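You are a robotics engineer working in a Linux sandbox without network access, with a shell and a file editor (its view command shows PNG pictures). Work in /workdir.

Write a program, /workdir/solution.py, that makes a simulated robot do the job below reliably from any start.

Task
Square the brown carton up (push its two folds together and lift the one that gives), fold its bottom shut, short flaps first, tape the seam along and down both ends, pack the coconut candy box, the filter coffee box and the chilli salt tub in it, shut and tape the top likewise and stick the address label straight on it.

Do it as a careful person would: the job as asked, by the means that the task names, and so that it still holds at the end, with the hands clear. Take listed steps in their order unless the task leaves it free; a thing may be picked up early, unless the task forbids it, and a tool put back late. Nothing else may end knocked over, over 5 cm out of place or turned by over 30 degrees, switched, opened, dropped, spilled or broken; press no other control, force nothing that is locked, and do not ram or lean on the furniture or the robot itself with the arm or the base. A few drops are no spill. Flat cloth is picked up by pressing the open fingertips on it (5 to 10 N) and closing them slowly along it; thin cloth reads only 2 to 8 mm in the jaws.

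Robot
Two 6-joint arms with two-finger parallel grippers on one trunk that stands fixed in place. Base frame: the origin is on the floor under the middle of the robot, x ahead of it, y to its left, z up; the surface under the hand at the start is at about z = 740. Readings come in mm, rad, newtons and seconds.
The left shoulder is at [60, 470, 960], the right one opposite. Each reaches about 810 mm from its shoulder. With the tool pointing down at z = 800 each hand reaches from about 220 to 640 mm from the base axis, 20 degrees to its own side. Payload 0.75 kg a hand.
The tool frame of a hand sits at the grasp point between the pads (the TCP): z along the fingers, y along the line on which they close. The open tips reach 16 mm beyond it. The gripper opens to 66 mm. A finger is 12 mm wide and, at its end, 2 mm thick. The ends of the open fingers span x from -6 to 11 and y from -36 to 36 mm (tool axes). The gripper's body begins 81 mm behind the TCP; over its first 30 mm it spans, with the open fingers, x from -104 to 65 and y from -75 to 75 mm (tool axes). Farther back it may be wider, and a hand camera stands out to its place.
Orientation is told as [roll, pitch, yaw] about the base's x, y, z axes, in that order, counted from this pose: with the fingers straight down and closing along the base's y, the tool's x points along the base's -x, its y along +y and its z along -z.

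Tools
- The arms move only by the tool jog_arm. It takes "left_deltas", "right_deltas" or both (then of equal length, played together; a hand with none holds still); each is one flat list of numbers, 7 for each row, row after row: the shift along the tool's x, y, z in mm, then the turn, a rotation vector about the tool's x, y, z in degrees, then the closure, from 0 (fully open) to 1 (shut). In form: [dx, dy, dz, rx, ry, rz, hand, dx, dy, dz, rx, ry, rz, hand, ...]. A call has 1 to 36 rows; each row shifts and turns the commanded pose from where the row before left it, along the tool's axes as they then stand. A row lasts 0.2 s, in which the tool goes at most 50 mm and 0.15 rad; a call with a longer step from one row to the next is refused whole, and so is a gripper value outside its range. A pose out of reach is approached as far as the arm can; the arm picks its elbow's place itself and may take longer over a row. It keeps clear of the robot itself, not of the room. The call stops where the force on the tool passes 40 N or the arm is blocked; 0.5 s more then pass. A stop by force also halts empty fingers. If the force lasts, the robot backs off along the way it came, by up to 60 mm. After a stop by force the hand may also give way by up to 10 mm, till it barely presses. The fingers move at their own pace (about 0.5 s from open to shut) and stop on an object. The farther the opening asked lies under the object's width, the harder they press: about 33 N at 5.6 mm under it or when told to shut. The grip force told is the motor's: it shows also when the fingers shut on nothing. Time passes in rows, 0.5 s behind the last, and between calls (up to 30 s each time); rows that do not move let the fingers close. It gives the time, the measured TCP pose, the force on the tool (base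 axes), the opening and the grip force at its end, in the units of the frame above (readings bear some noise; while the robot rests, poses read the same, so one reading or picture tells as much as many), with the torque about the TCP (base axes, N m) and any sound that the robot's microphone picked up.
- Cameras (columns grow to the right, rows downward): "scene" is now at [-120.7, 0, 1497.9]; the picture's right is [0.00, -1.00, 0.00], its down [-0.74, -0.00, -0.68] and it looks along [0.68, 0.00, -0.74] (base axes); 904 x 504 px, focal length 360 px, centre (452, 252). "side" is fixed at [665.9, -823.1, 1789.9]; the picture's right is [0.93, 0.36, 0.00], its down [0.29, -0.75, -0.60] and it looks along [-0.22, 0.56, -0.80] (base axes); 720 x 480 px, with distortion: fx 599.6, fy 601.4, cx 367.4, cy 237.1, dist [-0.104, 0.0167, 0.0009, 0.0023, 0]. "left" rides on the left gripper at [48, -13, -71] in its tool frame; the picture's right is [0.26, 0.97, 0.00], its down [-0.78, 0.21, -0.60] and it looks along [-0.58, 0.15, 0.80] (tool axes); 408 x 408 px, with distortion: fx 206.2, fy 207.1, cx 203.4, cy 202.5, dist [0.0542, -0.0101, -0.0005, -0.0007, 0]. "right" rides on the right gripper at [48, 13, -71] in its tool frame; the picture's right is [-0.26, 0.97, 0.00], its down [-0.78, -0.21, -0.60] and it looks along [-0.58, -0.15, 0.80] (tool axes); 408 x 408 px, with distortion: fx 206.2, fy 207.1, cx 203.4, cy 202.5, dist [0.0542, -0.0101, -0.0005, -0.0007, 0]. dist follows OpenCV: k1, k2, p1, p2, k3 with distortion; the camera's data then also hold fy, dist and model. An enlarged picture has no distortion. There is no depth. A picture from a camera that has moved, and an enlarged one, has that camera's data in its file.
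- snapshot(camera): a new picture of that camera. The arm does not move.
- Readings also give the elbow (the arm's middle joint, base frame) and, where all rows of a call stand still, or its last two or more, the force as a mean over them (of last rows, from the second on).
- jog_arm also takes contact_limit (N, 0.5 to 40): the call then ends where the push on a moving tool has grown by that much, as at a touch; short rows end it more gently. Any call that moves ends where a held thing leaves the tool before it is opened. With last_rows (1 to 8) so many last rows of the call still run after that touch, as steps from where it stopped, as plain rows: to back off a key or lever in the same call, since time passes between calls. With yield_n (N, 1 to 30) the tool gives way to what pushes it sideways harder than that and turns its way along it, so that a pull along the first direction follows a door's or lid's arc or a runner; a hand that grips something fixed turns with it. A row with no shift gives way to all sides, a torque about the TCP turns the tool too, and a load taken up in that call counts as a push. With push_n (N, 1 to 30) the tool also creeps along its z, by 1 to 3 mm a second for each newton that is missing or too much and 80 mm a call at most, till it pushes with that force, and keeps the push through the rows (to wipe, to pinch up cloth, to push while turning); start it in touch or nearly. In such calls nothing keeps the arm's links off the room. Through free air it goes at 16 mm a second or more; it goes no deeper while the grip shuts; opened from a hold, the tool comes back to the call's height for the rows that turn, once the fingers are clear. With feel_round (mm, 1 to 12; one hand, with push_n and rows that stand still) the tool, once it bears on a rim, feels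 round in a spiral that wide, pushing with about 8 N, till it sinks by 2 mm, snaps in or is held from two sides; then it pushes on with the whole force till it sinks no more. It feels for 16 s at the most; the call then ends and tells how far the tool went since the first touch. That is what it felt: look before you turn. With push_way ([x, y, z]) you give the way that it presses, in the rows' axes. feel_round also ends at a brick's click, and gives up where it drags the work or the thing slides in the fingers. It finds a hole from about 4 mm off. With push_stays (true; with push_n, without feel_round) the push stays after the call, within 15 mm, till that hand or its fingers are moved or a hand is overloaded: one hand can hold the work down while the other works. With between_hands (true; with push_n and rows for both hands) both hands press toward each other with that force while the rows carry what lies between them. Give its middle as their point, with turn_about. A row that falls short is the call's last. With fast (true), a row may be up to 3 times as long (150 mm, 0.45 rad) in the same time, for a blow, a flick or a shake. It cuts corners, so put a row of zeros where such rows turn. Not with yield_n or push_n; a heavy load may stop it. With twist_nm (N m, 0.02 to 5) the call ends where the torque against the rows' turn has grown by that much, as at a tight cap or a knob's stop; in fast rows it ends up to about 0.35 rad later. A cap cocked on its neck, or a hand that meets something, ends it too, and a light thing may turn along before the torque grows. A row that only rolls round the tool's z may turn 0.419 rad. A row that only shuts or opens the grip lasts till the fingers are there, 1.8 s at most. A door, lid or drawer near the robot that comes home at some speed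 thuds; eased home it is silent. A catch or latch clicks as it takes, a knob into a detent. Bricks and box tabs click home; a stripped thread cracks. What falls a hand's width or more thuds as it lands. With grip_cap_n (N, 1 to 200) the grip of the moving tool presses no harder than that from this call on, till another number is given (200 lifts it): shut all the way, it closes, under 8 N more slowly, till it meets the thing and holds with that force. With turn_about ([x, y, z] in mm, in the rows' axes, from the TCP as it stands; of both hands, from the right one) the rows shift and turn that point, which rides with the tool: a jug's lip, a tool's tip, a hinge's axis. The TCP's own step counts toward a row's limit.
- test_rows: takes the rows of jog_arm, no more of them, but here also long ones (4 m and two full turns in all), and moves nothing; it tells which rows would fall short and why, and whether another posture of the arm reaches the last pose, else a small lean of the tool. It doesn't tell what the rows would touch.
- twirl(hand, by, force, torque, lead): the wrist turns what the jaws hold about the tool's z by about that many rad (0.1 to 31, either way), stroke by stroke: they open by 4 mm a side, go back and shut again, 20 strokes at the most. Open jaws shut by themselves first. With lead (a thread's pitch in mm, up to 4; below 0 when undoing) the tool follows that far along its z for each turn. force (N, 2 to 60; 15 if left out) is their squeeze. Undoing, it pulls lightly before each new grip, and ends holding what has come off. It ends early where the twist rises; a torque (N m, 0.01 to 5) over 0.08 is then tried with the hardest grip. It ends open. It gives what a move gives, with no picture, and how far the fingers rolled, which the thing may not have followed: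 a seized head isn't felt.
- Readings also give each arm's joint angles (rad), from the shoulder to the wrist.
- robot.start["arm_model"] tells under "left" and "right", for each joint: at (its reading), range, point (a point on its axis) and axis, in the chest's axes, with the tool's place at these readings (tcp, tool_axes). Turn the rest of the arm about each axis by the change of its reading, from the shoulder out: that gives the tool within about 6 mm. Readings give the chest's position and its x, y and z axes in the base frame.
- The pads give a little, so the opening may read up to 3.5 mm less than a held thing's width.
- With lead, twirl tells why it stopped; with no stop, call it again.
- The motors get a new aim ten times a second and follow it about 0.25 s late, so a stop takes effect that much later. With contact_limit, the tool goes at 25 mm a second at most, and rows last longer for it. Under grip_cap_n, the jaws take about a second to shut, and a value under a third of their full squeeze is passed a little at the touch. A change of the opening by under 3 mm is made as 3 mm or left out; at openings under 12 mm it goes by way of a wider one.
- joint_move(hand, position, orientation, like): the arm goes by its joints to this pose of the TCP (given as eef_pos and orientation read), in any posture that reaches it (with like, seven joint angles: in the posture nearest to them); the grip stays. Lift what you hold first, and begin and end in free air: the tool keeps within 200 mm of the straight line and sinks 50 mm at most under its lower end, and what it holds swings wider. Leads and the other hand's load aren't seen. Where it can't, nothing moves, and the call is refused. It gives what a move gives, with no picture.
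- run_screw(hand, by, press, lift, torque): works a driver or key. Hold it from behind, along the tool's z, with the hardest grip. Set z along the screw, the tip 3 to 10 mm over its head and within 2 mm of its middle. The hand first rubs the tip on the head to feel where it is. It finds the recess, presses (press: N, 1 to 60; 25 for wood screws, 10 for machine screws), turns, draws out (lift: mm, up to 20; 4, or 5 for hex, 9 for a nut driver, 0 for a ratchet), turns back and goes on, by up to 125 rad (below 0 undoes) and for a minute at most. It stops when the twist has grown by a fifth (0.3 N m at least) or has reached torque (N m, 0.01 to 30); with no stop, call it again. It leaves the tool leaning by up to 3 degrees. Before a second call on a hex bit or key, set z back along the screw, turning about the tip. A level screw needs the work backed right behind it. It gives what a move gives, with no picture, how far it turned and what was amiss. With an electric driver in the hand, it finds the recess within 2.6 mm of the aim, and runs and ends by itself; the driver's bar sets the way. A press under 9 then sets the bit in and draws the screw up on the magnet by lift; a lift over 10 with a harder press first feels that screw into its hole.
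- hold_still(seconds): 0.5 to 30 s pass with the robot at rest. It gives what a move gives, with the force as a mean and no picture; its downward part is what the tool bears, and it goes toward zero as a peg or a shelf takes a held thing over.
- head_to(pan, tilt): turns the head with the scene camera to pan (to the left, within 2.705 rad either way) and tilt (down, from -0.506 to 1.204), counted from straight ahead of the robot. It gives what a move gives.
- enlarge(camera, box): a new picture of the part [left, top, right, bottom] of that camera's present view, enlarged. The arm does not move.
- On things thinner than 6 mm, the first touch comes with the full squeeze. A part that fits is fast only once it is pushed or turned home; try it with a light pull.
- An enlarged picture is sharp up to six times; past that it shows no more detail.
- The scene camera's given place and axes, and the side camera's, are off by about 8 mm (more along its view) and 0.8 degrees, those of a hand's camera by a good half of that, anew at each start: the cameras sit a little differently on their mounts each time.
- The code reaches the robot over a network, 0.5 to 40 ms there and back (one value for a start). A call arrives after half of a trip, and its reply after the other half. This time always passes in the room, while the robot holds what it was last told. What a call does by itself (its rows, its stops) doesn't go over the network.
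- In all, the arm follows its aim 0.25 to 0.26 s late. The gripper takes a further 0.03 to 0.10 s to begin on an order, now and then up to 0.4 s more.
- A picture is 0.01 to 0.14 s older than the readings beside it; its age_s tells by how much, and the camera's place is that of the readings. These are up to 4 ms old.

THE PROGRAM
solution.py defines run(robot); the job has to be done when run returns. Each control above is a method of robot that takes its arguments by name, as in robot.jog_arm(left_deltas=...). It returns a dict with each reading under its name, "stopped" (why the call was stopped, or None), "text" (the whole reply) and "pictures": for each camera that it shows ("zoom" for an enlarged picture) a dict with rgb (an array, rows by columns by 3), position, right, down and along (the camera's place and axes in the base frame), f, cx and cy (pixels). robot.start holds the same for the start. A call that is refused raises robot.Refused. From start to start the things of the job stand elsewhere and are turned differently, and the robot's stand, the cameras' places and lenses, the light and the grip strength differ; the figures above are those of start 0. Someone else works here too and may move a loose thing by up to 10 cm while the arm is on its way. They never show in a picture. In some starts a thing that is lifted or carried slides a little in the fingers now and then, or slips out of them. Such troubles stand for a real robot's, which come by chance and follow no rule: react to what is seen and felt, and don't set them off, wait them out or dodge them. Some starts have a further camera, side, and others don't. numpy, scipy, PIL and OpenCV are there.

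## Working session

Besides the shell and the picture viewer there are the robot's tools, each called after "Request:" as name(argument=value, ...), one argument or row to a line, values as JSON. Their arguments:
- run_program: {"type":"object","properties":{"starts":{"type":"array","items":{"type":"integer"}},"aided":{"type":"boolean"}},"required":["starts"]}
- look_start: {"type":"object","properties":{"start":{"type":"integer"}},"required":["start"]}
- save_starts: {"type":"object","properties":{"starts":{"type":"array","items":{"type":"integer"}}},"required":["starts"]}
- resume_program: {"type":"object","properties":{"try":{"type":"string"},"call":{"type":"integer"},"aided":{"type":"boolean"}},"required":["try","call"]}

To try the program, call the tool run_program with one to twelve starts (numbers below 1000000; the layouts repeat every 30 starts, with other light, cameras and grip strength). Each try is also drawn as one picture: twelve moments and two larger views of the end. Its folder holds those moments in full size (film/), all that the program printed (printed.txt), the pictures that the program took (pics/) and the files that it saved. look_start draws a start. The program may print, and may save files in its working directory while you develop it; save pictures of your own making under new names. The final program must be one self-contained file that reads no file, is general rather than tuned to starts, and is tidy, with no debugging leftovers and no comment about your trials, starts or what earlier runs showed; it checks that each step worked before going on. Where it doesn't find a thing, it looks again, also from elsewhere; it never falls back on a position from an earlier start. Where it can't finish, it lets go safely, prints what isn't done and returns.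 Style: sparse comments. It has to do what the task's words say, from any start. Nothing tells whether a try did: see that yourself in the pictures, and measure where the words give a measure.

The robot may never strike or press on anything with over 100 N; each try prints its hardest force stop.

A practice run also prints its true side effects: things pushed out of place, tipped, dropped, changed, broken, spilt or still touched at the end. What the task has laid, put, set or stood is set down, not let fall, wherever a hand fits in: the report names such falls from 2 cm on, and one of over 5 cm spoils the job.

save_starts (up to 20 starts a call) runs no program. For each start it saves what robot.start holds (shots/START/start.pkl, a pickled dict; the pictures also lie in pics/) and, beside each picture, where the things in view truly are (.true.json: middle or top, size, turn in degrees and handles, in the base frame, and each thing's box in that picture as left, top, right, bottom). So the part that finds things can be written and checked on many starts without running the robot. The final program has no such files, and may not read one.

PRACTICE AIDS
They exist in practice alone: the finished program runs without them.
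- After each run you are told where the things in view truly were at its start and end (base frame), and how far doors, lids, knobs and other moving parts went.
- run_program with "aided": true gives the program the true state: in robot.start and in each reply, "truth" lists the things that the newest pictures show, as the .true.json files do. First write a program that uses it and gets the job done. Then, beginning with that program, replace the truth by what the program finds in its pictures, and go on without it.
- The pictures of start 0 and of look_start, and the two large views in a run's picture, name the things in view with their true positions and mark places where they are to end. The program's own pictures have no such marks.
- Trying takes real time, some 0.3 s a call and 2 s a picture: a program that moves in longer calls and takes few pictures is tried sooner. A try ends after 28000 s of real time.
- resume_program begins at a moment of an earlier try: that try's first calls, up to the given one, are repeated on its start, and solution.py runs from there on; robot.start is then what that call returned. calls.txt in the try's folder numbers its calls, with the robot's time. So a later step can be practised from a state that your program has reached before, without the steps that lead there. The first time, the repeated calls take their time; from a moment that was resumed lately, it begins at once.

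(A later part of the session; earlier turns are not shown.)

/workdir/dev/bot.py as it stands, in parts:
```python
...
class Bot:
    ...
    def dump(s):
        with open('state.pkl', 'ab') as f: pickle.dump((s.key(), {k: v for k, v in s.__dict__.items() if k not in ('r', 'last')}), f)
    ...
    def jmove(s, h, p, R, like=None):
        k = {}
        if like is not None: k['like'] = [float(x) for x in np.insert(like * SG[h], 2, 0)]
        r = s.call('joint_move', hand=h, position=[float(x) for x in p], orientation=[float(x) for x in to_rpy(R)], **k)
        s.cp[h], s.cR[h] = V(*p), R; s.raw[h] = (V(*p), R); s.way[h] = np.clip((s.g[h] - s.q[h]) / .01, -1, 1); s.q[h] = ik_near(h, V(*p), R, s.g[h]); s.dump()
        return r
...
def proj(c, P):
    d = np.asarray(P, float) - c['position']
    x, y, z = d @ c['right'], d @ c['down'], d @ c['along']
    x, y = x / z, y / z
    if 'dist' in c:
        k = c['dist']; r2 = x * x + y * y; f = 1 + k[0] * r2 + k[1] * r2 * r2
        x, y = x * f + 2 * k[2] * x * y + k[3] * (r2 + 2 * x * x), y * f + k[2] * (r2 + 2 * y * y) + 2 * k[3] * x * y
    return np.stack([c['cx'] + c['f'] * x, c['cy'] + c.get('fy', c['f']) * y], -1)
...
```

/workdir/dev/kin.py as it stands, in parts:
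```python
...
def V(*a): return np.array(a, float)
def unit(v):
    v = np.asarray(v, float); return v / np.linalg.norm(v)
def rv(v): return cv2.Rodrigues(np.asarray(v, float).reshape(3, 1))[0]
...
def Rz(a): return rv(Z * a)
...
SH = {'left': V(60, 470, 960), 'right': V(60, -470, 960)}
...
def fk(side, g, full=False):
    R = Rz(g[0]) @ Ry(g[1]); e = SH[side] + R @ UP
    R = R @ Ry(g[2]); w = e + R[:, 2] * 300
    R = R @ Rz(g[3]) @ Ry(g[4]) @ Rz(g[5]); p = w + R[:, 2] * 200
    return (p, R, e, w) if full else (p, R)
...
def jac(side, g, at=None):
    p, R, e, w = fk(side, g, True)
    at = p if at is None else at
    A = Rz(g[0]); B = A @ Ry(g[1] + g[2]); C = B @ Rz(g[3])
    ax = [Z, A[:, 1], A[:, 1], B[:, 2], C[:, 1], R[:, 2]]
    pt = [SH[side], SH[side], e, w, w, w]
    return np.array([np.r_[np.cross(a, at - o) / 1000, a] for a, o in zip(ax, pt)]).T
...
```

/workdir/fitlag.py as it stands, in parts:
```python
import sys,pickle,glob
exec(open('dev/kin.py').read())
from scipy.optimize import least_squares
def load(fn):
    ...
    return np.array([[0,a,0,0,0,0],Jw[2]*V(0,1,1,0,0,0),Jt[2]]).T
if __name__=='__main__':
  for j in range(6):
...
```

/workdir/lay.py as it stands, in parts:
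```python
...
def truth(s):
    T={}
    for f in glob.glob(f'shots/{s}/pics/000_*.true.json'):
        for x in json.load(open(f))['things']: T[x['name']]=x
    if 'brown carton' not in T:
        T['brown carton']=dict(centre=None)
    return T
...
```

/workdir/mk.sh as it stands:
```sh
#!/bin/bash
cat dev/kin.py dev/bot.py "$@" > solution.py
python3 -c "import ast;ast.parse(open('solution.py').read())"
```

View /workdir/v/a.png

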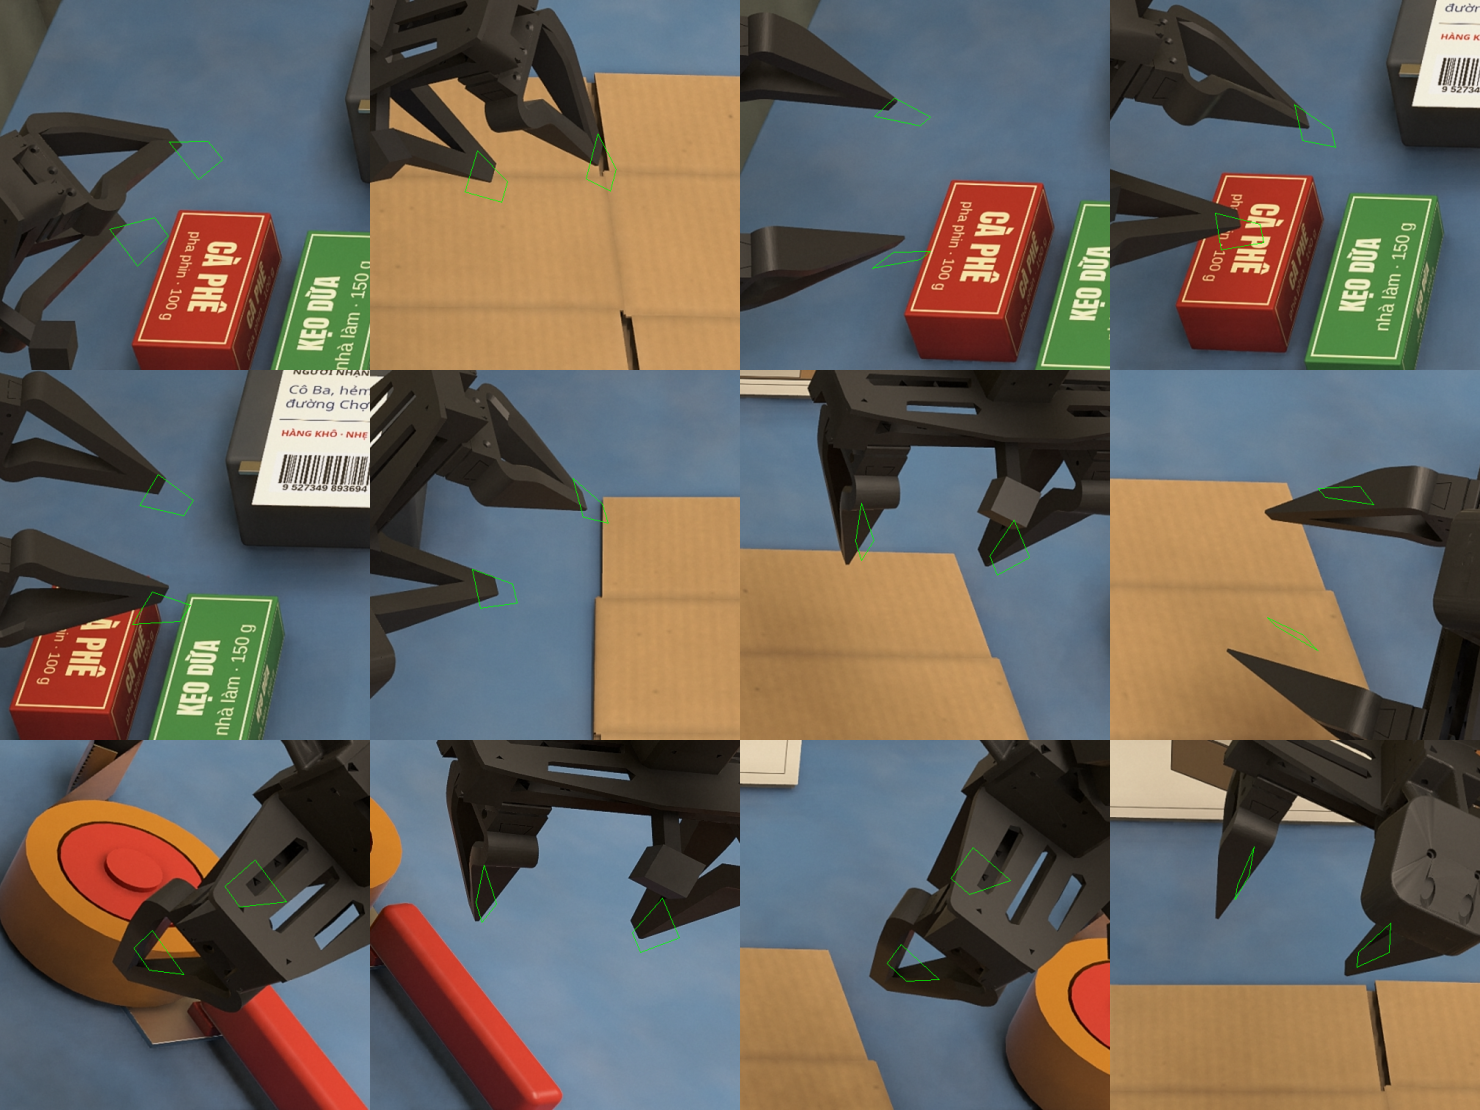

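```bash
cd /workdir; cat > t2.py <<'E'
import pickle,sys
exec(open('dev/kin.py').read()); exec(open('dev/bot.py').read())
from scipy.optimize import minimize
def darkmap(im):
    m=cv2.GaussianBlur(im.astype(np.float32),(0,0),1)
    v=m.max(2); ref=np.percentile(v,70)
    return 1/(1+np.exp((v-.62*min(ref,170))/6))
def hull(c,pts,shape,sh=(0,0)):
    m=np.zeros(shape,np.uint8); u=proj(c,pts)-sh
    cv2.fillConvexPoly(m,cv2.convexHull((u*16).astype(np.int32)),255,cv2.LINE_AA,4); return m.astype(np.float32)/255
FG=V(0,7,1.5,-9,15,10)
def fpts(sg,w,fg,k=1,grow=0):
    a=np.array([(x,y,16+grow) for x in (fg[0]-grow,fg[1]+grow) for y in (-grow,fg[2]+grow)])
    b=np.array([(x,y,-8) for x in (fg[3]-grow,fg[4]+grow) for y in (-grow,fg[5]+grow)])
    P=np.r_[a,a+(b-a)*k]; P[:,1]=sg*(P[:,1]+w/2); return P
def find(c,dk,r,sg,fg,near=None,rad=32):
    T=lambda P:P@r['R'].T+r['p']
    tip=T(V(3.5,sg*r['w']/2,16)); u=proj(c,tip); s=c['f']/((tip-c['position'])@c['along'])
    n=int(36*s); o=np.round(u)-n; shp=(2*n+1,)*2
    inn=hull(c,T(fpts(sg,r['w'],fg)),shp,o); out=hull(c,T(fpts(sg,r['w'],fg,.9,3.5)),shp,o)*(1-hull(c,T(fpts(sg,r['w'],fg,1.8)),shp,o))
    K=inn/inn.sum()-out/out.sum()
    S=cv2.filter2D(dk,-1,K,borderType=cv2.BORDER_REPLICATE)
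    cen=u if near is None else near
    yy,xx=np.mgrid[:S.shape[0],:S.shape[1]]; S=np.where(np.hypot(xx-cen[0],yy-cen[1])<rad*s,S,-1)
    y,x=np.unravel_index(S.argmax(),S.shape)
    return V(x,y)+u-np.round(u),S[y,x],u,s
if __name__=='__main__':
    res={}
    for s in (16,3,8,21):
        d=f'runs/049_start{s}/'; out,ref,T,cams,am=pickle.load(open(d+'cal.pkl','rb')); ims=[]
        for r in out:
            r['obs']={}
            for cn,c in r['pics'].items():
                im=cv2.imread(d+c['name']+'.png'); dk=darkmap(im)
                o=[find(c,dk,r,sg,FG) for sg in (1,-1)]; r['obs'][cn]=o
                if cn=='scene' and s==int(sys.argv[1]):
                    for sg,(u,sc,u0,k) in zip((1,-1),o):
                        pts=proj(c,fpts(sg,r['w'],FG)@r['R'].T+r['p'])+u-u0
                        t=im.copy(); cv2.polylines(t,[cv2.convexHull(pts.astype(np.int32))],True,(0,255,0),1)
                        t=cv2.getRectSubPix(t,(120,120),tuple(map(float,u))); cv2.putText(t,'%.2f'%sc,(2,14),0,.5,(0,255,255)); ims.append(t)
        res[s]=(out,ref,T,cams)
        if ims: cv2.imwrite('v/a.png',np.vstack([np.hstack(ims[i:i+11]) for i in range(0,88,11)]))
    pickle.dump(res,open('v/obs.pkl','wb'))
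E
time python3 t2.py 16
```

```text
real	0m32.653s
user	0m29.823s
sys	0m2.712s
```

View /workdir/v/a.png

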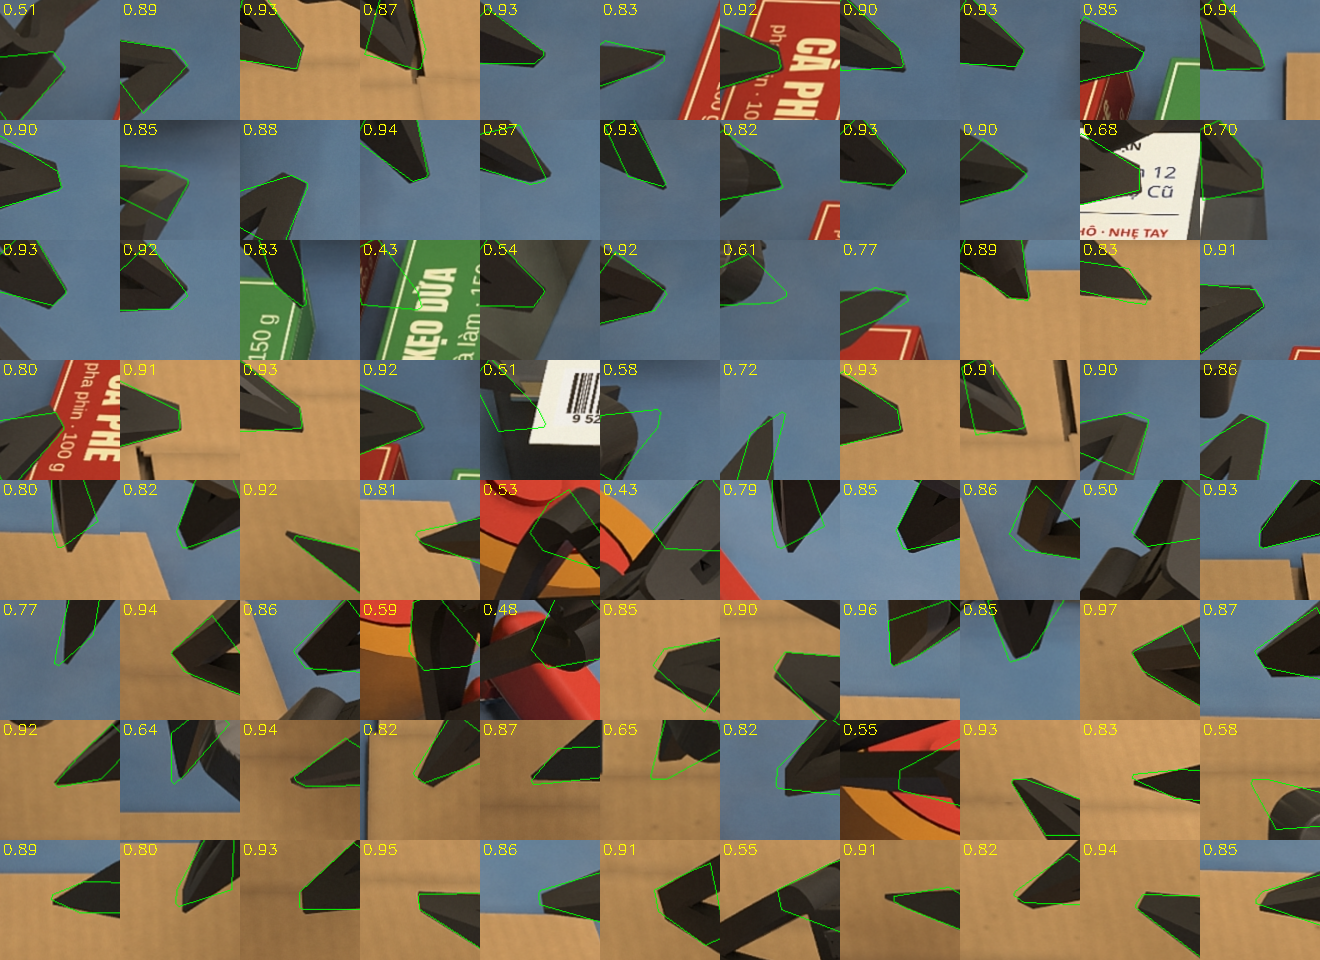

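```bash
cd /workdir; cat > t3.py <<'E'
import pickle,sys
exec(open('dev/kin.py').read()); exec(open('dev/bot.py').read())
res=pickle.load(open('v/obs.pkl','rb'))
def grav(side,q):
    p,R,e,w=fk(side,q,True)
    Jw,Jt=-jac(side,q,w)[2],-jac(side,q,w+R[:,2]*100)[2]
    t1=.6*(e-SH[side])@Rz(q[0])[:,0]/1000+.5*Jw[1]+Jt[1]; t2=.3*Jw[2]+Jt[2]
    Jc=-jac(side,q,p+R@V(-60,0,-110))[2]
    return V(0,t1,t2,Jt[3],Jt[4],Jc[5])
def camfix(c,x):
    c=dict(c); R=rv(x[3:]); c['position']=c['position']+x[:3]
    for k in ('right','down','along'): c[k]=R@c[k]
    return c
def fit(s,use,cams=('scene','side'),verbose=True):
    out=res[s][0]
    G=[grav(r['h'],r['g']) for r in out]
    sig=dict(off=np.ones(6)*.03,comp=np.ones(6)*.1,back=np.ones(6)*.02,sgn=np.ones(6)*.02,tool=np.ones(3)*3,base=V(3,3,3,.01,.01,.01),gain=np.ones(6)*.02,link=np.ones(3)*3)
    sg=np.r_[[5,5,5,.009,.009,.009]*2,np.concatenate([sig[k] for k in use]*2)]
    def parts(x,h):
        i=12+(len(x)-12)//2*(h=='right'); o={}
        for k in sig:
            n=len(sig[k])
            if k in use: o[k]=None
            else: o[k]=np.zeros(n)
        for k in use: n=len(sig[k]); o[k]=x[i:i+n]; i+=n
        return o
    def pose(o,r,g):
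        q=r['g']+o['off']+o['comp']*g+o['back']*r['way']+o['sgn']*np.tanh(g/.005)+o['gain']*(r['g']-V(0,0,1.6,0,0,0))
        p,R,e,w=fk(r['h'],q,True); B=rv(o['base'][3:]); S=SH[r['h']]
        p=p+unit(e-S)*o['link'][0]+unit(w-e)*o['link'][1]
        return S+B@(p+R@o['tool']-S)+o['base'][:3],B@R
    def f(y):
        x=y*sg; e=[]; P={h:parts(x,h) for h in SH}
        for r,g in zip(out,G):
            p,R=pose(P[r['h']],r,g)
            for cn,ob in r['obs'].items():
                if cn not in cams: continue
                c=camfix(r['pics'][cn],x[:6] if cn=='scene' else x[6:12])
                for sgn,(u,sc,u0,k) in zip((1,-1),ob):
                    if sc>.8: e+=list((proj(c,p+R@V(3.5,sgn*r['w']/2,16))-u)/k)
        return np.r_[e,y*.7]
    r=least_squares(f,np.zeros(len(sg)),loss='soft_l1',f_scale=1.5,max_nfev=25); e=r.fun[:-len(sg)]; x=r.x*sg
    print(s,use,'n',len(e)//2,'rms0 %.1f'%np.sqrt((f(0*r.x)[:-len(sg)]**2).mean()),'mad %.2f rms %.2f'%(np.median(abs(e))*1.48,np.sqrt((e**2).mean())))
    if verbose:
        print('  cams',x[:3].round(1),(x[3:6]/D).round(2),x[6:9].round(1),(x[9:12]/D).round(2))
        for h in SH:
            o=parts(x,h); print('  ',h,*[f'{k} {(o[k]/D if k not in ("tool","link","base") else o[k]).round(2)}' for k in use])
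    return x
if __name__=='__main__':
    for s in res:
        for use in eval(sys.argv[1]): fit(s,use,verbose=len(sys.argv)>2)
E
time python3 t3.py "[['off'],['off','comp'],['off','back'],['off','sgn'],['off','gain'],['off','tool'],['off','base']]"
```

```text
16 ['off'] n 88 rms0 11.4 mad 1.16 rms 3.95
16 ['off', 'comp'] n 88 rms0 11.4 mad 1.02 rms 3.89
16 ['off', 'back'] n 88 rms0 11.4 mad 1.03 rms 3.83
16 ['off', 'sgn'] n 88 rms0 11.4 mad 1.11 rms 3.86
16 ['off', 'gain'] n 88 rms0 11.4 mad 0.96 rms 3.70
16 ['off', 'tool'] n 88 rms0 11.4 mad 1.05 rms 3.86
16 ['off', 'base'] n 88 rms0 11.4 mad 1.19 rms 3.89
3 ['off'] n 82 rms0 8.6 mad 1.10 rms 3.67
3 ['off', 'comp'] n 82 rms0 8.6 mad 0.96 rms 3.64
3 ['off', 'back'] n 82 rms0 8.6 mad 0.95 rms 3.51
3 ['off', 'sgn'] n 82 rms0 8.6 mad 0.99 rms 3.65
3 ['off', 'gain'] n 82 rms0 8.6 mad 0.82 rms 3.57
3 ['off', 'tool'] n 82 rms0 8.6 mad 1.10 rms 3.56
3 ['off', 'base'] n 82 rms0 8.6 mad 0.99 rms 3.61
8 ['off'] n 85 rms0 9.6 mad 0.95 rms 3.07
8 ['off', 'comp'] n 85 rms0 9.6 mad 0.94 rms 3.04
8 ['off', 'back'] n 85 rms0 9.6 mad 0.81 rms 3.00
8 ['off', 'sgn'] n 85 rms0 9.6 mad 0.95 rms 3.04
8 ['off', 'gain'] n 85 rms0 9.6 mad 0.83 rms 2.98
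8 ['off', 'tool'] n 85 rms0 9.6 mad 0.83 rms 2.93
8 ['off', 'base'] n 85 rms0 9.6 mad 0.92 rms 3.07
21 ['off'] n 85 rms0 13.3 mad 0.96 rms 3.48
21 ['off', 'comp'] n 85 rms0 13.3 mad 0.95 rms 3.44
21 ['off', 'back'] n 85 rms0 13.3 mad 0.81 rms 3.38
21 ['off', 'sgn'] n 85 rms0 13.3 mad 0.92 rms 3.45
21 ['off', 'gain'] n 85 rms0 13.3 mad 0.91 rms 3.43
21 ['off', 'tool'] n 85 rms0 13.3 mad 0.79 rms 3.44
21 ['off', 'base'] n 85 rms0 13.3 mad 0.97 rms 3.45
real	1m12.822s
user	1m12.741s
sys	0m0.104s
```

```bash
cd /workdir; sed -i "s/loss='soft_l1',f_scale=1.5,max_nfev=25); e/loss='soft_l1',f_scale=1.5,max_nfev=15); r=least_squares(f,r.x,loss='cauchy',f_scale=2,max_nfev=15); e/" t3.py; time python3 t3.py "[['off'],['off','comp','back','gain','tool']]" 1
```

```text
16 ['off'] n 88 rms0 11.4 mad 1.03 rms 4.07
  cams [-2.  -6.2  1.5] [ 0.21 -0.3  -0.77] [ -0.5 -10.1  -1.6] [ 0.37  0.19 -0.25]
   left off [ 0.59 -0.18 -0.37 -3.19 -0.88  2.81]
   right off [ 0.95  0.21 -0.35 -4.    0.55 -0.5 ]
16 ['off', 'comp', 'back', 'gain', 'tool'] n 88 rms0 11.4 mad 0.58 rms 3.68
  cams [ 0.5 -7.6 -8.3] [ 0.53 -0.73 -0.45] [-6.1  5.  -3.2] [ 0.22 -0.13 -0.4 ]
   left off [ 0.31 -0.84  0.66 -3.01 -0.83  2.58] comp [ 0.    0.32 -0.35  2.73  0.92 -0.38] back [ 0.02  0.04 -0.02 -0.12  0.03  0.08] gain [-0.53 -0.68 -0.93  0.11 -0.36  0.28] tool [-1.19  0.5  -2.17]
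   right off [ 2.84  0.9  -0.16 -3.86  0.43 -0.15] comp [ 0.   -0.68 -0.12 -1.5   2.78 -3.57] back [0.04 0.03 0.06 0.12 0.05 0.06] gain [-1.41 -2.2  -1.24 -0.09 -0.32 -0.01] tool [-1.1  -0.08 -0.94]
3 ['off'] n 82 rms0 8.6 mad 1.04 rms 3.74
  cams [-6.7  2.9 -2.5] [ 0.25 -0.76 -1.16] [ 1.9 -1.2  5.5] [-0.35 -0.03 -0.41]
   left off [-1.38  0.09 -0.67  2.97 -0.73  0.06]
   right off [-0.79 -0.92  0.05  2.46 -0.19  0.83]
3 ['off', 'comp', 'back', 'gain', 'tool'] n 82 rms0 8.6 mad 0.74 rms 3.48
  cams [ 2.  -0.2 -4. ] [ 0.2  -0.41 -1.3 ] [1.2 2.1 3.3] [-0.55  0.02 -0.68]
   left off [-2.5  -0.41 -0.77  3.2  -0.75 -1.04] comp [-0.    1.88 -0.97  2.39  3.41 -2.78] back [-0.08 -0.01 -0.01 -0.31  0.05 -0.08] gain [-0.99 -1.54 -0.24  0.42 -0.64  1.15] tool [-0.54  0.38  1.89]
   right off [-0.99 -0.51  0.27  2.54 -0.03  0.72] comp [-0.    0.08 -0.   -4.23 -3.49  1.34] back [-0.07  0.01 -0.01  0.03  0.13  0.19] gain [-0.38 -0.31 -0.39 -0.09 -0.15  0.07] tool [-1.04 -0.04 -2.5 ]
8 ['off'] n 85 rms0 9.6 mad 0.94 rms 3.12
  cams [-4.5 -4.5 -5.6] [0.08 0.2  0.14] [ 7.4 16.5 -8.8] [0.3  0.27 0.32]
   left off [-1.56  0.23  0.27  4.14 -0.48 -1.48]
   right off [-0.33 -0.2   0.18  2.36 -0.29  1.67]
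8 ['off', 'comp', 'back', 'gain', 'tool'] n 85 rms0 9.6 mad 0.62 rms 2.91
  cams [-0.1 -6.9 -7.8] [0.04 0.24 0.23] [ 7.  29.2 -8.8] [-0.03  0.16  0.1 ]
   left off [-2.13  0.28  0.28  4.31 -0.36 -1.76] comp [-0.    0.06  0.58  0.75 -0.68 -3.25] back [ 0.03  0.03  0.12 -0.14  0.11  0.19] gain [-0.61 -0.96 -0.62  0.26 -0.77  0.25] tool [-1.  -0.2  0.9]
   right off [ 0.1   1.34  0.11  2.49 -0.45  1.45] comp [ 0.   -2.41  0.38 -5.61 -0.03 -1.75] back [ 0.01  0.05 -0.    0.1  -0.13  0.12] gain [-0.76  0.18 -0.57  0.03  0.53  0.06] tool [-1.25  0.51 -3.8 ]
21 ['off'] n 85 rms0 13.3 mad 0.98 rms 3.52
  cams [ 9.3 -4.8 -5.7] [-0.07 -0.31  0.22] [-5.7 -8.   3.4] [-0.    0.34  0.67]
   left off [ 0.96 -0.34  0.05 -3.65  0.87 -3.13]
   right off [ 1.56 -0.12  0.28 -3.34  0.26 -7.18]
21 ['off', 'comp', 'back', 'gain', 'tool'] n 85 rms0 13.3 mad 0.67 rms 3.44
  cams [13.9 -6.5 -5.3] [-0.11 -0.32  0.07] [-9.4 -2.9  1.5] [-0.09  0.1   0.43]
   left off [ 0.41  0.45 -1.57 -3.59  0.92 -2.92] comp [-0.   -0.45  1.71  0.04  1.24 -3.93] back [-0.   -0.14 -0.07 -0.06  0.12  0.39] gain [-0.62 -0.01  0.03  0.07  0.    0.3 ] tool [-0.39 -0.39 -0.34]
   right off [ 1.33 -0.24 -0.16 -3.08  0.33 -7.51] comp [ 0.    0.77  0.03  4.67 -3.8   0.22] back [-0.01 -0.02 -0.01  0.25 -0.08  0.17] gain [-0.31 -0.23 -0.06 -0.28  0.56 -0.08] tool [-0.78  0.07 -3.38]
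real	0m47.079s
user	0m54.088s
sys	0m0.146s
```

```bash
cd /workdir; for r in 034 037 047 048; do for d in runs/${r}_*; do echo "## $d"; cut -c1-220 $d/printed.txt | head -30; done; done; cat dev/e10.py
```

```text
## runs/034_start16
restored ../031_start16/state.pkl 57 ['crack', 'square', 'stand']
l [ 0.  0. -1.] F [-7.  7. -0.] r [-0. -0. -0.] F [ 6. -2. -2.]
0 l [ 2.  1. -1.] F [-7. 10. -0.] r [-0. -1. -1.] F [ 2. -2. -3.]   ang bbf=-0 btf=-0 bw=88 fbf=1 ftf=1 lbf=2 ltf=0 lw=92 rbf=2 rtf=-0 rw=92 | C [268.0, -149.0, 871.0] {'yaw': -94.0, 'tilt': 90}
8 l [ 4.  3. -2.] F [-8. 10. -0.] r [ 1. -4. -1.] F [-2. -4. -2.]   ang bbf=-0 btf=-0 bw=88 fbf=1 ftf=1 lbf=8 ltf=0 lw=92 rbf=6 rtf=-0 rw=92 | C [269.0, -147.0, 872.0] {'yaw': -95.0, 'tilt': 90}
16 l [ 7.  5. -2.] F [-7. 12. -0.] r [ 1. -5.  0.] F [-4. -5.  2.]   ang bbf=-0 btf=-0 bw=87 fbf=1 ftf=1 lbf=14 ltf=0 lw=93 rbf=12 rtf=-0 rw=93 | C [271.0, -146.0, 871.0] {'yaw': -95.0, 'tilt': 90}
25 l [10.  6.  0.] F [-6. 12.  3.] r [ 3. -6.  0.] F [-7. -7.  2.]   ang bbf=-0 btf=-0 bw=86 fbf=1 ftf=1 lbf=24 ltf=0 lw=94 rbf=17 rtf=-0 rw=94 | C [271.0, -142.0, 871.0] {'yaw': -96.0, 'tilt': 90}
40 l [12.  7.  1.] F [-6. 12.  2.] r [ 4. -5.  3.] F [-6. -6.  2.]   ang bbf=-0 btf=-0 bw=86 fbf=0 ftf=1 lbf=37 ltf=0 lw=94 rbf=35 rtf=-0 rw=94 | C [271.0, -141.0, 871.0] {'yaw': -96.0, 'tilt': 90}
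60 l [9. 2. 8.] F [-6. 10.  3.] r [3. 2. 8.] F [-5. -2.  9.]   ang bbf=-1 btf=-0 bw=87 fbf=-2 ftf=1 lbf=52 ltf=0 lw=93 rbf=62 rtf=-0 rw=93 | C [271.0, -141.0, 871.0] {'yaw': -96.0, 'tilt': 90}
80 l [7. 1. 8.] F [-6.  9.  4.] r [2. 1. 5.] F [-5. -3.  5.]   ang bbf=-1 btf=-0 bw=88 fbf=-2 ftf=2 lbf=69 ltf=0 lw=92 rbf=93 rtf=-0 rw=92 | C [270.0, -140.0, 871.0] {'yaw': -95.0, 'tilt': 90}
95 l [ 4. -0.  6.] F [-6.  8.  3.] r [1. 3. 4.] F [-7. -1.  4.]   ang bbf=-1 btf=-0 bw=88 fbf=-2 ftf=2 lbf=84 ltf=0 lw=92 rbf=111 rtf=-0 rw=92 | C [270.0, -140.0, 871.0] {'yaw': -95.0, 'tilt': 90}
   ang bbf=-1 btf=-0 bw=88 fbf=-2 ftf=1 lbf=87 ltf=0 lw=92 rbf=114 rtf=-0 rw=92 | C [272.0, -140.0, 871.0] {'yaw': -96.0, 'tilt': 90}
held 0.5   ang bbf=-1 btf=-0 bw=88 fbf=-2 ftf=1 lbf=46 ltf=0 lw=92 rbf=62 rtf=-0 rw=92 | C [273.0, -141.0, 871.0] {'yaw': -96.0, 'tilt': 90}
   ang bbf=-1 btf=-0 bw=88 fbf=-2 ftf=1 lbf=87 ltf=0 lw=92 rbf=114 rtf=-0 rw=92 | C [274.0, -140.0, 871.0] {'yaw': -96.0, 'tilt': 90}
held 5   ang bbf=-1 btf=-0 bw=88 fbf=-2 ftf=1 lbf=51 ltf=0 lw=92 rbf=68 rtf=-0 rw=92 | C [274.0, -140.0, 871.0] {'yaw': -96.0, 'tilt': 90}
   ang bbf=-1 btf=-0 bw=88 fbf=-2 ftf=1 lbf=88 ltf=-0 lw=92 rbf=116 rtf=-0 rw=92 | C [275.0, -139.0, 871.0] {'yaw': -96.0, 'tilt': 90}
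held 30   ang bbf=-1 btf=-0 bw=88 fbf=-2 ftf=1 lbf=52 ltf=-0 lw=92 rbf=70 rtf=-0 rw=92 | C [275.0, -139.0, 871.0] {'yaw': -96.0, 'tilt': 90}
MARK shorts call 93 t 147.3
## runs/037_start16
restored ../034_start16/state.pkl 93 ['crack', 'square', 'stand', 'shorts']
   ang bbf=-1 btf=1 bw=88 fbf=-2 ftf=1 lbf=52 ltf=-0 lw=92 rbf=90 rtf=-0 rw=92 | C [275.0, -139.0, 871.0] {'yaw': -96.0, 'tilt': 90}
l [  4.  -1. -14.] F [6. 1. 2.] r [2. 2. 3.] F [7. 5. 1.]   ang bbf=-1 btf=1 bw=88 fbf=-1 ftf=1 lbf=52 ltf=-0 lw=92 rbf=116 rtf=-0 rw=92 | C [272.0, -144.0, 871.0] {'yaw': -96.0, 'tilt': 90}
40 39.2 l [  4.  -1. -14.] F [5. 0. 1.] r [2. 2. 2.] F [7. 4. 1.]   ang bbf=-1 btf=1 bw=89 fbf=-1 ftf=1 lbf=52 ltf=-0 lw=91 rbf=131 rtf=-0 rw=91 | C [269.0, -141.0, 872.0] {'yaw': -95.0, 'tilt': 90}
20 20.7 l [  3.  -1. -14.] F [ 4. -0. -0.] r [-1. -1.  0.] F [2. 3. 1.]   ang bbf=-1 btf=1 bw=88 fbf=-1 ftf=1 lbf=52 ltf=-0 lw=92 rbf=154 rtf=-0 rw=92 | C [265.0, -137.0, 872.0] {'yaw': -94.0, 'tilt': 90}
0 8.1 l [  3.  -1. -13.] F [ 4. -2.  0.] r [-1. -2. -0.] F [ 2.  2. -0.]   ang bbf=-1 btf=1 bw=90 fbf=-1 ftf=1 lbf=52 ltf=-0 lw=90 rbf=172 rtf=-0 rw=90 | C [262.0, -132.0, 886.0] {'yaw': -92.0, 'tilt': 90}
   ang bbf=-1 btf=1 bw=90 fbf=-1 ftf=1 lbf=52 ltf=-0 lw=90 rbf=172 rtf=-0 rw=90 | C [262.0, -132.0, 886.0] {'yaw': -92.0, 'tilt': 90}
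   ang bbf=-1 btf=1 bw=91 fbf=-1 ftf=1 lbf=52 ltf=0 lw=89 rbf=105 rtf=-0 rw=89 | C [261.0, -134.0, 871.0] {'yaw': -91.0, 'tilt': 90}
   ang bbf=-1 btf=1 bw=91 fbf=-1 ftf=1 lbf=85 ltf=0 lw=89 rbf=105 rtf=-0 rw=89 | C [261.0, -134.0, 871.0] {'yaw': -91.0, 'tilt': 90}
l [  3.  -0. -13.] F [ 2. -1. -1.] r [ 4. -3.  1.] F [ -8. -19.   0.]   ang bbf=-1 btf=1 bw=91 fbf=-1 ftf=1 lbf=109 ltf=0 lw=89 rbf=105 rtf=-0 rw=89 | C [262.0, -125.0, 872.0] {'yaw': -92.0, 'tilt': 90}
STOPPED 123 stopped in row 4 (right hand): the held thing left the tool; the commanded pose is now the measured one
40 39.2 l [  3.  -0. -13.] F [2. 0. 1.] r [0. 0. 0.] F [10. 17.  5.]   ang bbf=-1 btf=1 bw=91 fbf=-1 ftf=1 lbf=125 ltf=0 lw=89 rbf=104 rtf=-0 rw=89 | C [260.0, -129.0, 872.0] {'yaw': -92.0, 'tilt': 90}
20 21.1 l [  3.  -0. -13.] F [ 0. -0. -0.] r [1. 1. 8.] F [ -7. -15.  -4.]   ang bbf=-1 btf=1 bw=92 fbf=-1 ftf=1 lbf=151 ltf=0 lw=88 rbf=104 rtf=-0 rw=88 | C [260.0, -134.0, 876.0] {'yaw': -91.0, 'tilt': 90}
0 7.4 l [  3.  -0. -13.] F [0. 0. 1.] r [1. 3. 6.] F [ 6. 11.  1.]   ang bbf=-1 btf=1 bw=92 fbf=-1 ftf=1 lbf=172 ltf=0 lw=88 rbf=104 rtf=-0 rw=88 | C [262.0, -141.0, 902.0] {'yaw': -89.0, 'tilt': 90}
   ang bbf=-1 btf=1 bw=92 fbf=-1 ftf=1 lbf=172 ltf=0 lw=88 rbf=104 rtf=-0 rw=88 | C [262.0, -141.0, 902.0] {'yaw': -89.0, 'tilt': 90}
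   ang bbf=-1 btf=1 bw=92 fbf=-1 ftf=1 lbf=105 ltf=-0 lw=88 rbf=104 rtf=-0 rw=88 | C [265.0, -141.0, 871.0] {'yaw': -89.0, 'tilt': 90}
MARK crease call 135 t 203.8
## runs/047_start16
restored ../034_start16/state.pkl 93 ['crack', 'square', 'stand', 'shorts']
52 121.7
   ang bbf=-1 btf=1 bw=90 fbf=-1 ftf=1 lbf=52 ltf=-0 lw=90 rbf=73 rtf=-0 rw=90 | C [271.0, -144.0, 871.0] {'yaw': -95.0, 'tilt': 90}
52 115.8
47 122.9
   ang bbf=-1 btf=1 bw=91 fbf=-1 ftf=1 lbf=72 ltf=-0 lw=89 rbf=73 rtf=-0 rw=89 | C [272.0, -136.0, 871.0] {'yaw': -95.0, 'tilt': 90}
MARK crease2 call 121 t 190.4
l [ 1.  1. -1.] F [-2. 11.  0.] r [-0.  1. -1.] F [14.  4. -2.]
10 l [-18.  -6.  -3.] F [-8. 12. -0.] r [ 7. -6. -2.] F [17.  3.  0.]   ang bbf=7 btf=1 bw=90 fbf=8 ftf=1 lbf=72 ltf=-0 lw=90 rbf=73 rtf=-0 rw=90 | C [261.0, -142.0, 872.0] {'yaw': -95.0, 'tilt': 90}
30 l [-46. -17.   1.] F [-14.  13.   3.] r [ 17. -14.   4.] F [19.  0.  2.]   ang bbf=8 btf=0 bw=90 fbf=8 ftf=2 lbf=72 ltf=-0 lw=90 rbf=73 rtf=-0 rw=90 | C [253.0, -150.0, 871.0] {'yaw': -94.0, 'tilt': 90}
50 l [-62. -25.   9.] F [-15.  11.   5.] r [ 25. -15.  18.] F [22.  1. 10.]   ang bbf=8 btf=4 bw=90 fbf=8 ftf=-1 lbf=72 ltf=-0 lw=90 rbf=73 rtf=1 rw=90 | C [251.0, -158.0, 867.0] {'yaw': -91.0, 'tilt': 89}
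70 l [-73. -30.  26.] F [-22.  23.  12.] r [ 38. -22.  29.] F [26. -4. 19.]   ang bbf=9 btf=4 bw=90 fbf=9 ftf=-1 lbf=72 ltf=-0 lw=90 rbf=73 rtf=2 rw=90 | C [249.0, -164.0, 869.0] {'yaw': -90.0, 'tilt': 89}
STOPPED 136 stopped in row 2 (left hand): the force on the tool passed its limit at 40 N (the readings are from after the stop); the commanded pose is now the measured one
85 l [0. 0. 0.] F [ 1. -4.  2.] r [0. 0. 0.] F [-2. -0.  1.]   ang bbf=8 btf=2 bw=90 fbf=7 ftf=-1 lbf=72 ltf=-0 lw=90 rbf=73 rtf=1 rw=90 | C [248.0, -168.0, 870.0] {'yaw': -90.0, 'tilt': 89}
STOPPED 138 stopped in row 9 (right hand): the force on the tool passed its limit at 46 N (the readings are from after the stop); the commanded pose is now the measured one
95 l [0. 0. 0.] F [ 2. -4.  2.] r [0. 0. 0.] F [-1. -0.  1.]   ang bbf=8 btf=2 bw=90 fbf=7 ftf=-1 lbf=72 ltf=-0 lw=90 rbf=73 rtf=1 rw=90 | C [247.0, -165.0, 867.0] {'yaw': -90.0, 'tilt': 89}
STOPPED 140 stopped in row 9 (right hand): the force on the tool passed its limit at 51 N (the readings are from after the stop); the commanded pose is now the measured one
105 l [0. 0. 0.] F [ 1. -8.  1.] r [0. 0. 0.] F [-1. -0.  1.]   ang bbf=8 btf=3 bw=90 fbf=7 ftf=-1 lbf=72 ltf=-0 lw=90 rbf=73 rtf=1 rw=90 | C [248.0, -165.0, 867.0] {'yaw': -90.0, 'tilt': 89}
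   ang bbf=8 btf=3 bw=90 fbf=7 ftf=-1 lbf=72 ltf=-0 lw=90 rbf=73 rtf=1 rw=90 | C [248.0, -165.0, 867.0] {'yaw': -90.0, 'tilt': 89}
STOPPED 145 stopped in row 8 (left hand): the arm was blocked (hand on something outside); the commanded pose is now the measured one
   ang bbf=6 btf=1 bw=90 fbf=6 ftf=-1 lbf=72 ltf=-0 lw=90 rbf=73 rtf=0 rw=90 | C [248.0, -159.0, 868.0] {'yaw': -92.0, 'tilt': 89}
MARK longs call 148 t 222.5
## runs/048_start16
restored ../034_start16/state.pkl 93 ['crack', 'square', 'stand', 'shorts']
43 127.5
STOPPED 105 stopped in row 1 (right hand): the held thing left the tool; the commanded pose is now the measured one
40 131.3
STOPPED 107 stopped in row 3 (right hand): the held thing left the tool; the commanded pose is now the measured one
37 133.5
STOPPED 109 stopped in row 2 (right hand): the held thing left the tool; the commanded pose is now the measured one
34 138.0
   ang bbf=-1 btf=1 bw=90 fbf=-1 ftf=1 lbf=52 ltf=-0 lw=90 rbf=83 rtf=-0 rw=90 | C [269.0, -140.0, 871.0] {'yaw': -94.0, 'tilt': 90}
STOPPED 119 stopped in row 4 (right hand): the held thing left the tool; the commanded pose is now the measured one
43 111.7
STOPPED 121 stopped in row 3 (right hand): the held thing left the tool; the commanded pose is now the measured one
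40 115.1
37 118.4
34 121.7
STOPPED 127 stopped in row 1 (right hand): the held thing left the tool; the commanded pose is now the measured one
31 127.2
   ang bbf=-1 btf=0 bw=92 fbf=-1 ftf=1 lbf=76 ltf=-0 lw=88 rbf=82 rtf=-0 rw=88 | C [267.0, -137.0, 871.0] {'yaw': -93.0, 'tilt': 90}
MARK crease2 call 133 t 197.7
l [ 1.  0. -1.] F [-2. 11. -1.] r [ 1.  0. 11.] F [14.  3. -2.]
10 l [-16.  -5.  -2.] F [-6. 11.  1.] r [ 6. -6.  9.] F [15.  2. -1.]   ang bbf=8 btf=0 bw=91 fbf=7 ftf=1 lbf=76 ltf=-0 lw=89 rbf=82 rtf=0 rw=89 | C [258.0, -141.0, 872.0] {'yaw': -94.0, 'tilt': 90}
30 l [-40. -15.   2.] F [-10.  11.   4.] r [ 15. -11.  15.] F [18.  1.  2.]   ang bbf=11 btf=0 bw=90 fbf=11 ftf=1 lbf=76 ltf=-0 lw=90 rbf=82 rtf=0 rw=90 | C [252.0, -152.0, 871.0] {'yaw': -92.0, 'tilt': 89}
50 l [-56. -23.   9.] F [-14.  13.   6.] r [ 24. -14.  24.] F [21. -0.  7.]   ang bbf=11 btf=1 bw=90 fbf=11 ftf=1 lbf=76 ltf=-0 lw=90 rbf=82 rtf=1 rw=90 | C [249.0, -159.0, 867.0] {'yaw': -92.0, 'tilt': 89}
70 l [-70. -30.  16.] F [-17.  12.   8.] r [ 33. -16.  33.] F [25.  2. 12.]   ang bbf=12 btf=1 bw=90 fbf=11 ftf=1 lbf=76 ltf=-0 lw=90 rbf=82 rtf=3 rw=90 | C [247.0, -162.0, 867.0] {'yaw': -91.0, 'tilt': 89}
   ang bbf=12 btf=1 bw=90 fbf=11 ftf=1 lbf=76 ltf=-0 lw=90 rbf=82 rtf=3 rw=90 | C [247.0, -161.0, 867.0] {'yaw': -91.0, 'tilt': 89}
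   ang bbf=1 btf=1 bw=92 fbf=1 ftf=1 lbf=78 ltf=3 lw=88 rbf=82 rtf=1 rw=88 | C [245.0, -145.0, 868.0] {'yaw': -91.0, 'tilt': 89}
MARK longs call 154 t 224.2
def crease2(b):
    b.move(left=(b.cp['left']+Y*70+Z*60,),right=(b.cp['right']-Y*40+Z*90,)); park(b,'left')
    for s,n in ((-1,'right'),(1,'left')):
        b.snap(); P,Rc=box(b); ws,w=pinch_way(P,Rc,s,-1)
        enter(b,'right',ws); b.move(right=ws[1:3],v=15); b.move(right=ws[3:],v=10)
        for gap in (43,40,37,34,31):
            b.move(right=w(20,32,gap,14),hold=3); b.snap(); a=b.T[n+' bottom flap']['now']; print(gap,a)
            if a>133.5: break
        b.call('hold_still',seconds=5)
        b.move(right=w(20,32,66,16),hold=2); b.move(right=ws[::-1][1:],v=20); b.snap(); b.angles()
def run(robot):
    b=Bot(robot); b.stages(crack,square,stand,shorts,crease2,longs)
```

```bash
cd /workdir; python3 -c "
from lay import *
for s in range(0,30,3):
    T=truth(s); st=pickle.load(open(f'shots/{s}/start.pkl','rb')); c=st['pictures']['scene']
    print(s,[T[k]['centre'][2] for k in ('brown carton','coconut candy box','filter coffee box','chilli salt tub','address label') if k in T],[T[k]['size'] for k in ('brown carton','coconut candy box','filter coffee box','chilli salt tub','address label') if k in T],np.round(c['position']),c['f'],st['head pan, tilt'],st['chest position'])
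print(json.dumps(truth(16))[:4500])
"
```

```text
0 [742.0, 757.0, 760.0, 763.0, 815.0] [[220.0, 101.0, 4.0], [110.0, 50.0, 34.0], [90.0, 52.0, 40.0], [54.0, 54.0, 46.0], [76.0, 114.0, 0.0]] [-121.    0. 1498.] 359.7 [0.0, 0.829] [0.1, -0.2, 960.0]
3 [742.0, 757.0, 760.0, 763.0, 815.0] [[220.0, 101.0, 4.0], [110.0, 50.0, 34.0], [90.0, 52.0, 40.0], [54.0, 54.0, 46.0], [76.0, 114.0, 0.0]] [-137.    4. 1479.] 343.6 [0.052, 1.07] [-0.0, -0.1, 960.1]
6 [742.0, 757.0, 760.0, 763.0, 815.0] [[220.0, 101.0, 4.0], [110.0, 50.0, 34.0], [90.0, 52.0, 40.0], [54.0, 54.0, 46.0], [76.0, 114.0, 0.0]] [-126.   23. 1482.] 419.0 [0.278, 0.942] [-0.3, 0.1, 960.0]
9 [742.0, 757.0, 760.0, 763.0, 815.0] [[220.0, 101.0, 4.0], [110.0, 50.0, 34.0], [90.0, 52.0, 40.0], [54.0, 54.0, 46.0], [76.0, 114.0, 0.0]] [-122.  -22. 1500.] 339.0 [-0.246, 0.801] [0.0, 0.1, 960.0]
12 [742.0, 757.0, 760.0, 763.0, 815.0] [[220.0, 101.0, 4.0], [110.0, 50.0, 34.0], [90.0, 52.0, 40.0], [54.0, 54.0, 46.0], [76.0, 114.0, 0.0]] [-122.   -4. 1496.] 419.2 [-0.047, 0.848] [-0.2, -0.1, 960.0]
15 [742.0, 757.0, 760.0, 763.0, 815.0] [[220.0, 101.0, 4.0], [110.0, 50.0, 34.0], [90.0, 52.0, 40.0], [54.0, 54.0, 46.0], [76.0, 114.0, 0.0]] [-122.  -31. 1505.] 356.2 [-0.354, 0.752] [-0.0, 0.3, 960.1]
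18 [742.0, 757.0, 760.0, 763.0, 815.0] [[220.0, 101.0, 4.0], [110.0, 50.0, 34.0], [90.0, 52.0, 40.0], [54.0, 54.0, 46.0], [76.0, 114.0, 0.0]] [-134.   34. 1490.] 324.1 [0.44, 0.929] [-0.1, -0.1, 960.1]
21 [742.0, 757.0, 760.0, 763.0, 815.0] [[220.0, 101.0, 4.0], [110.0, 50.0, 34.0], [90.0, 52.0, 40.0], [54.0, 54.0, 46.0], [76.0, 114.0, 0.0]] [-131.   13. 1486.] 300.9 [0.171, 0.972] [-0.1, 0.1, 960.1]
24 [742.0, 757.0, 760.0, 763.0, 815.0] [[220.0, 101.0, 4.0], [110.0, 50.0, 34.0], [90.0, 52.0, 40.0], [54.0, 54.0, 46.0], [76.0, 114.0, 0.0]] [-130.   28. 1492.] 332.2 [0.351, 0.899] [0.0, -0.0, 960.1]
27 [742.0, 757.0, 760.0, 763.0, 815.0] [[220.0, 101.0, 4.0], [110.0, 50.0, 34.0], [90.0, 52.0, 40.0], [54.0, 54.0, 46.0], [76.0, 114.0, 0.0]] [-136.   -7. 1480.] 319.6 [-0.101, 1.061] [0.1, -0.0, 960.0]
{"brown carton": {"name": "brown carton", "centre": [450.0, -120.0, 742.0], "size": [220.0, 101.0, 4.0], "yaw": -90.0, "tilt": 0, "foot_top_z": [740.0, 743.0], "box": [100, 127, 106, 184]}, "coconut candy box": {"name": "coconut candy box", "centre": [414.0, 209.0, 757.0], "size": [110.0, 50.0, 34.0], "yaw": 0.0, "tilt": 0, "foot_top_z": [740.0, 774.0], "box": [210, 133, 260, 206]}, "brown carton inside": {"name": "brown carton inside", "top": [405.0, -120.0, 823.0], "size": [208.0, 148.0], "yaw": -90.0}, "filter coffee box": {"name": "filter coffee box", "centre": [431.0, 281.0, 760.0], "size": [90.0, 52.0, 40.0], "yaw": 179.0, "tilt": 0, "foot_top_z": [740.0, 780.0], "box": [245, 158, 299, 218]}, "chilli salt tub": {"name": "chilli salt tub", "centre": [314.0, 302.0, 763.0], "size": [54.0, 54.0, 46.0], "yaw": 32.0, "tilt": 0, "foot_top_z": [740.0, 786.0], "box": [293, 101, 347, 149]}, "address label": {"name": "address label", "centre": [555.0, 160.0, 815.0], "size": [76.0, 114.0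, 0.0], "yaw": -90.0, "tilt": 0, "foot_top_z": [814.0, 816.0], "box": [161, 221, 214, 274]}, "brown carton left bottom flap": {"name": "brown carton left bottom flap", "centre": [363.0, -90.0, 748.0], "handles": [[330.0, -115.0, 749.0]], "moves": "turns", "axis": [0.0, -1.0, 0.03], "pivot": [403.0, -90.0, 748.0], "now": 0.0, "shut_open": [90.0, 0.0], "box": [-7, 42, 100, 132]}, "brown carton front bottom flap": {"name": "brown carton front bottom flap", "centre": [359.0, -120.0, 742.0], "handles": [[326.0, -84.0, 742.0]], "moves": "turns", "axis": [0.0, 1.0, 0.0], "pivot": [399.0, -120.0, 742.0], "now": 0.0, "shut_open": [90.0, 0.0], "box": [-7, 37, 101, 127]}, "brown carton left wall": {"name": "brown carton left wall", "centre": [450.0, -90.0, 748.0], "moves": "turns", "axis": [-1.0, 0.0, 0.0], "pivot": [450.0, -170.0, 749.0], "now": 2.0, "shut_open": [90.0, 0.0], "box": [-5, 108, 105, 184]}, "brown carton back bottom flap": {"name": "brown carton back bottom flap", "centre": [359.0, -280.0, 751.0], "handles": [[327.0, -315.0, 751.0]], "moves": "turns", "axis": [0.0, -1.0, 0.0], "pivot": [399.0, -280.0, 751.0], "now": 0.0, "shut_open": [90.0, 0.0]}, "brown carton left top flap": {"name": "brown carton left top flap", "centre": [537.0, -90.0, 748.0], "handles": [[570.0, -90.0, 748.0]], "moves": "turns", "axis": [0.0, 1.0, -0.03], "pivot": [497.0, -90.0, 748.0], "now": 0.0, "shut_open": [90.0, 0.0], "box": [84, 183, 105, 218]}, "brown carton back wall": {"name": "brown carton back wall", "centre": [450.0, -280.0, 751.0], "moves": "turns", "axis": [-1.0, 0.0, 0.0], "pivot": [450.0, -390.0, 749.0], "now": 178.0, "shut_open": [90.0, 0.0]}, "brown carton right bottom flap": {"name": "brown carton right bottom flap", "centre": [363.0, -310.0, 745.0], "handles": [[330.0, -284.0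, 744.0]], "moves": "turns", "axis": [0.0, 1.0, -0.03], "pivot": [403.0, -310.0, 745.0], "now": -0.0, "shut_open": [90.0, 0.0]}, "brown carton front top flap": {"name": "brown carton front top flap", "centre": [541.0, -120.0, 742.0], "handles": [[574.0, -120.0, 742.0]], "moves": "turns", "axis": [0.0, -1.0, 0.0], "pivot": [501.0, -120.0, 742.0], "now": 0.0, "shut_open": [90.0, 0.0], "box": [103, 184, 105, 217]}, "label feeder": {"name": "label feeder", "centre": [581.0, 160.0, 777.0], "size": [120.0, 118.0, 75.0], "yaw": -90.0, "tilt": 0, "foot_top_z": [740.0, 815.0], "box": [149, 209, 221, 283]}, "brown carton right wall": {"name": "brown carton right wall", "centre": [450.0, -310.0, 745.0], "moves": "turns", "axis": [-1.0, 0.0, 0.0], "pivot": [450.0, -230.0, 743.0], "now": 2.0, "shut_open": [90.0, 0.0]}}
```

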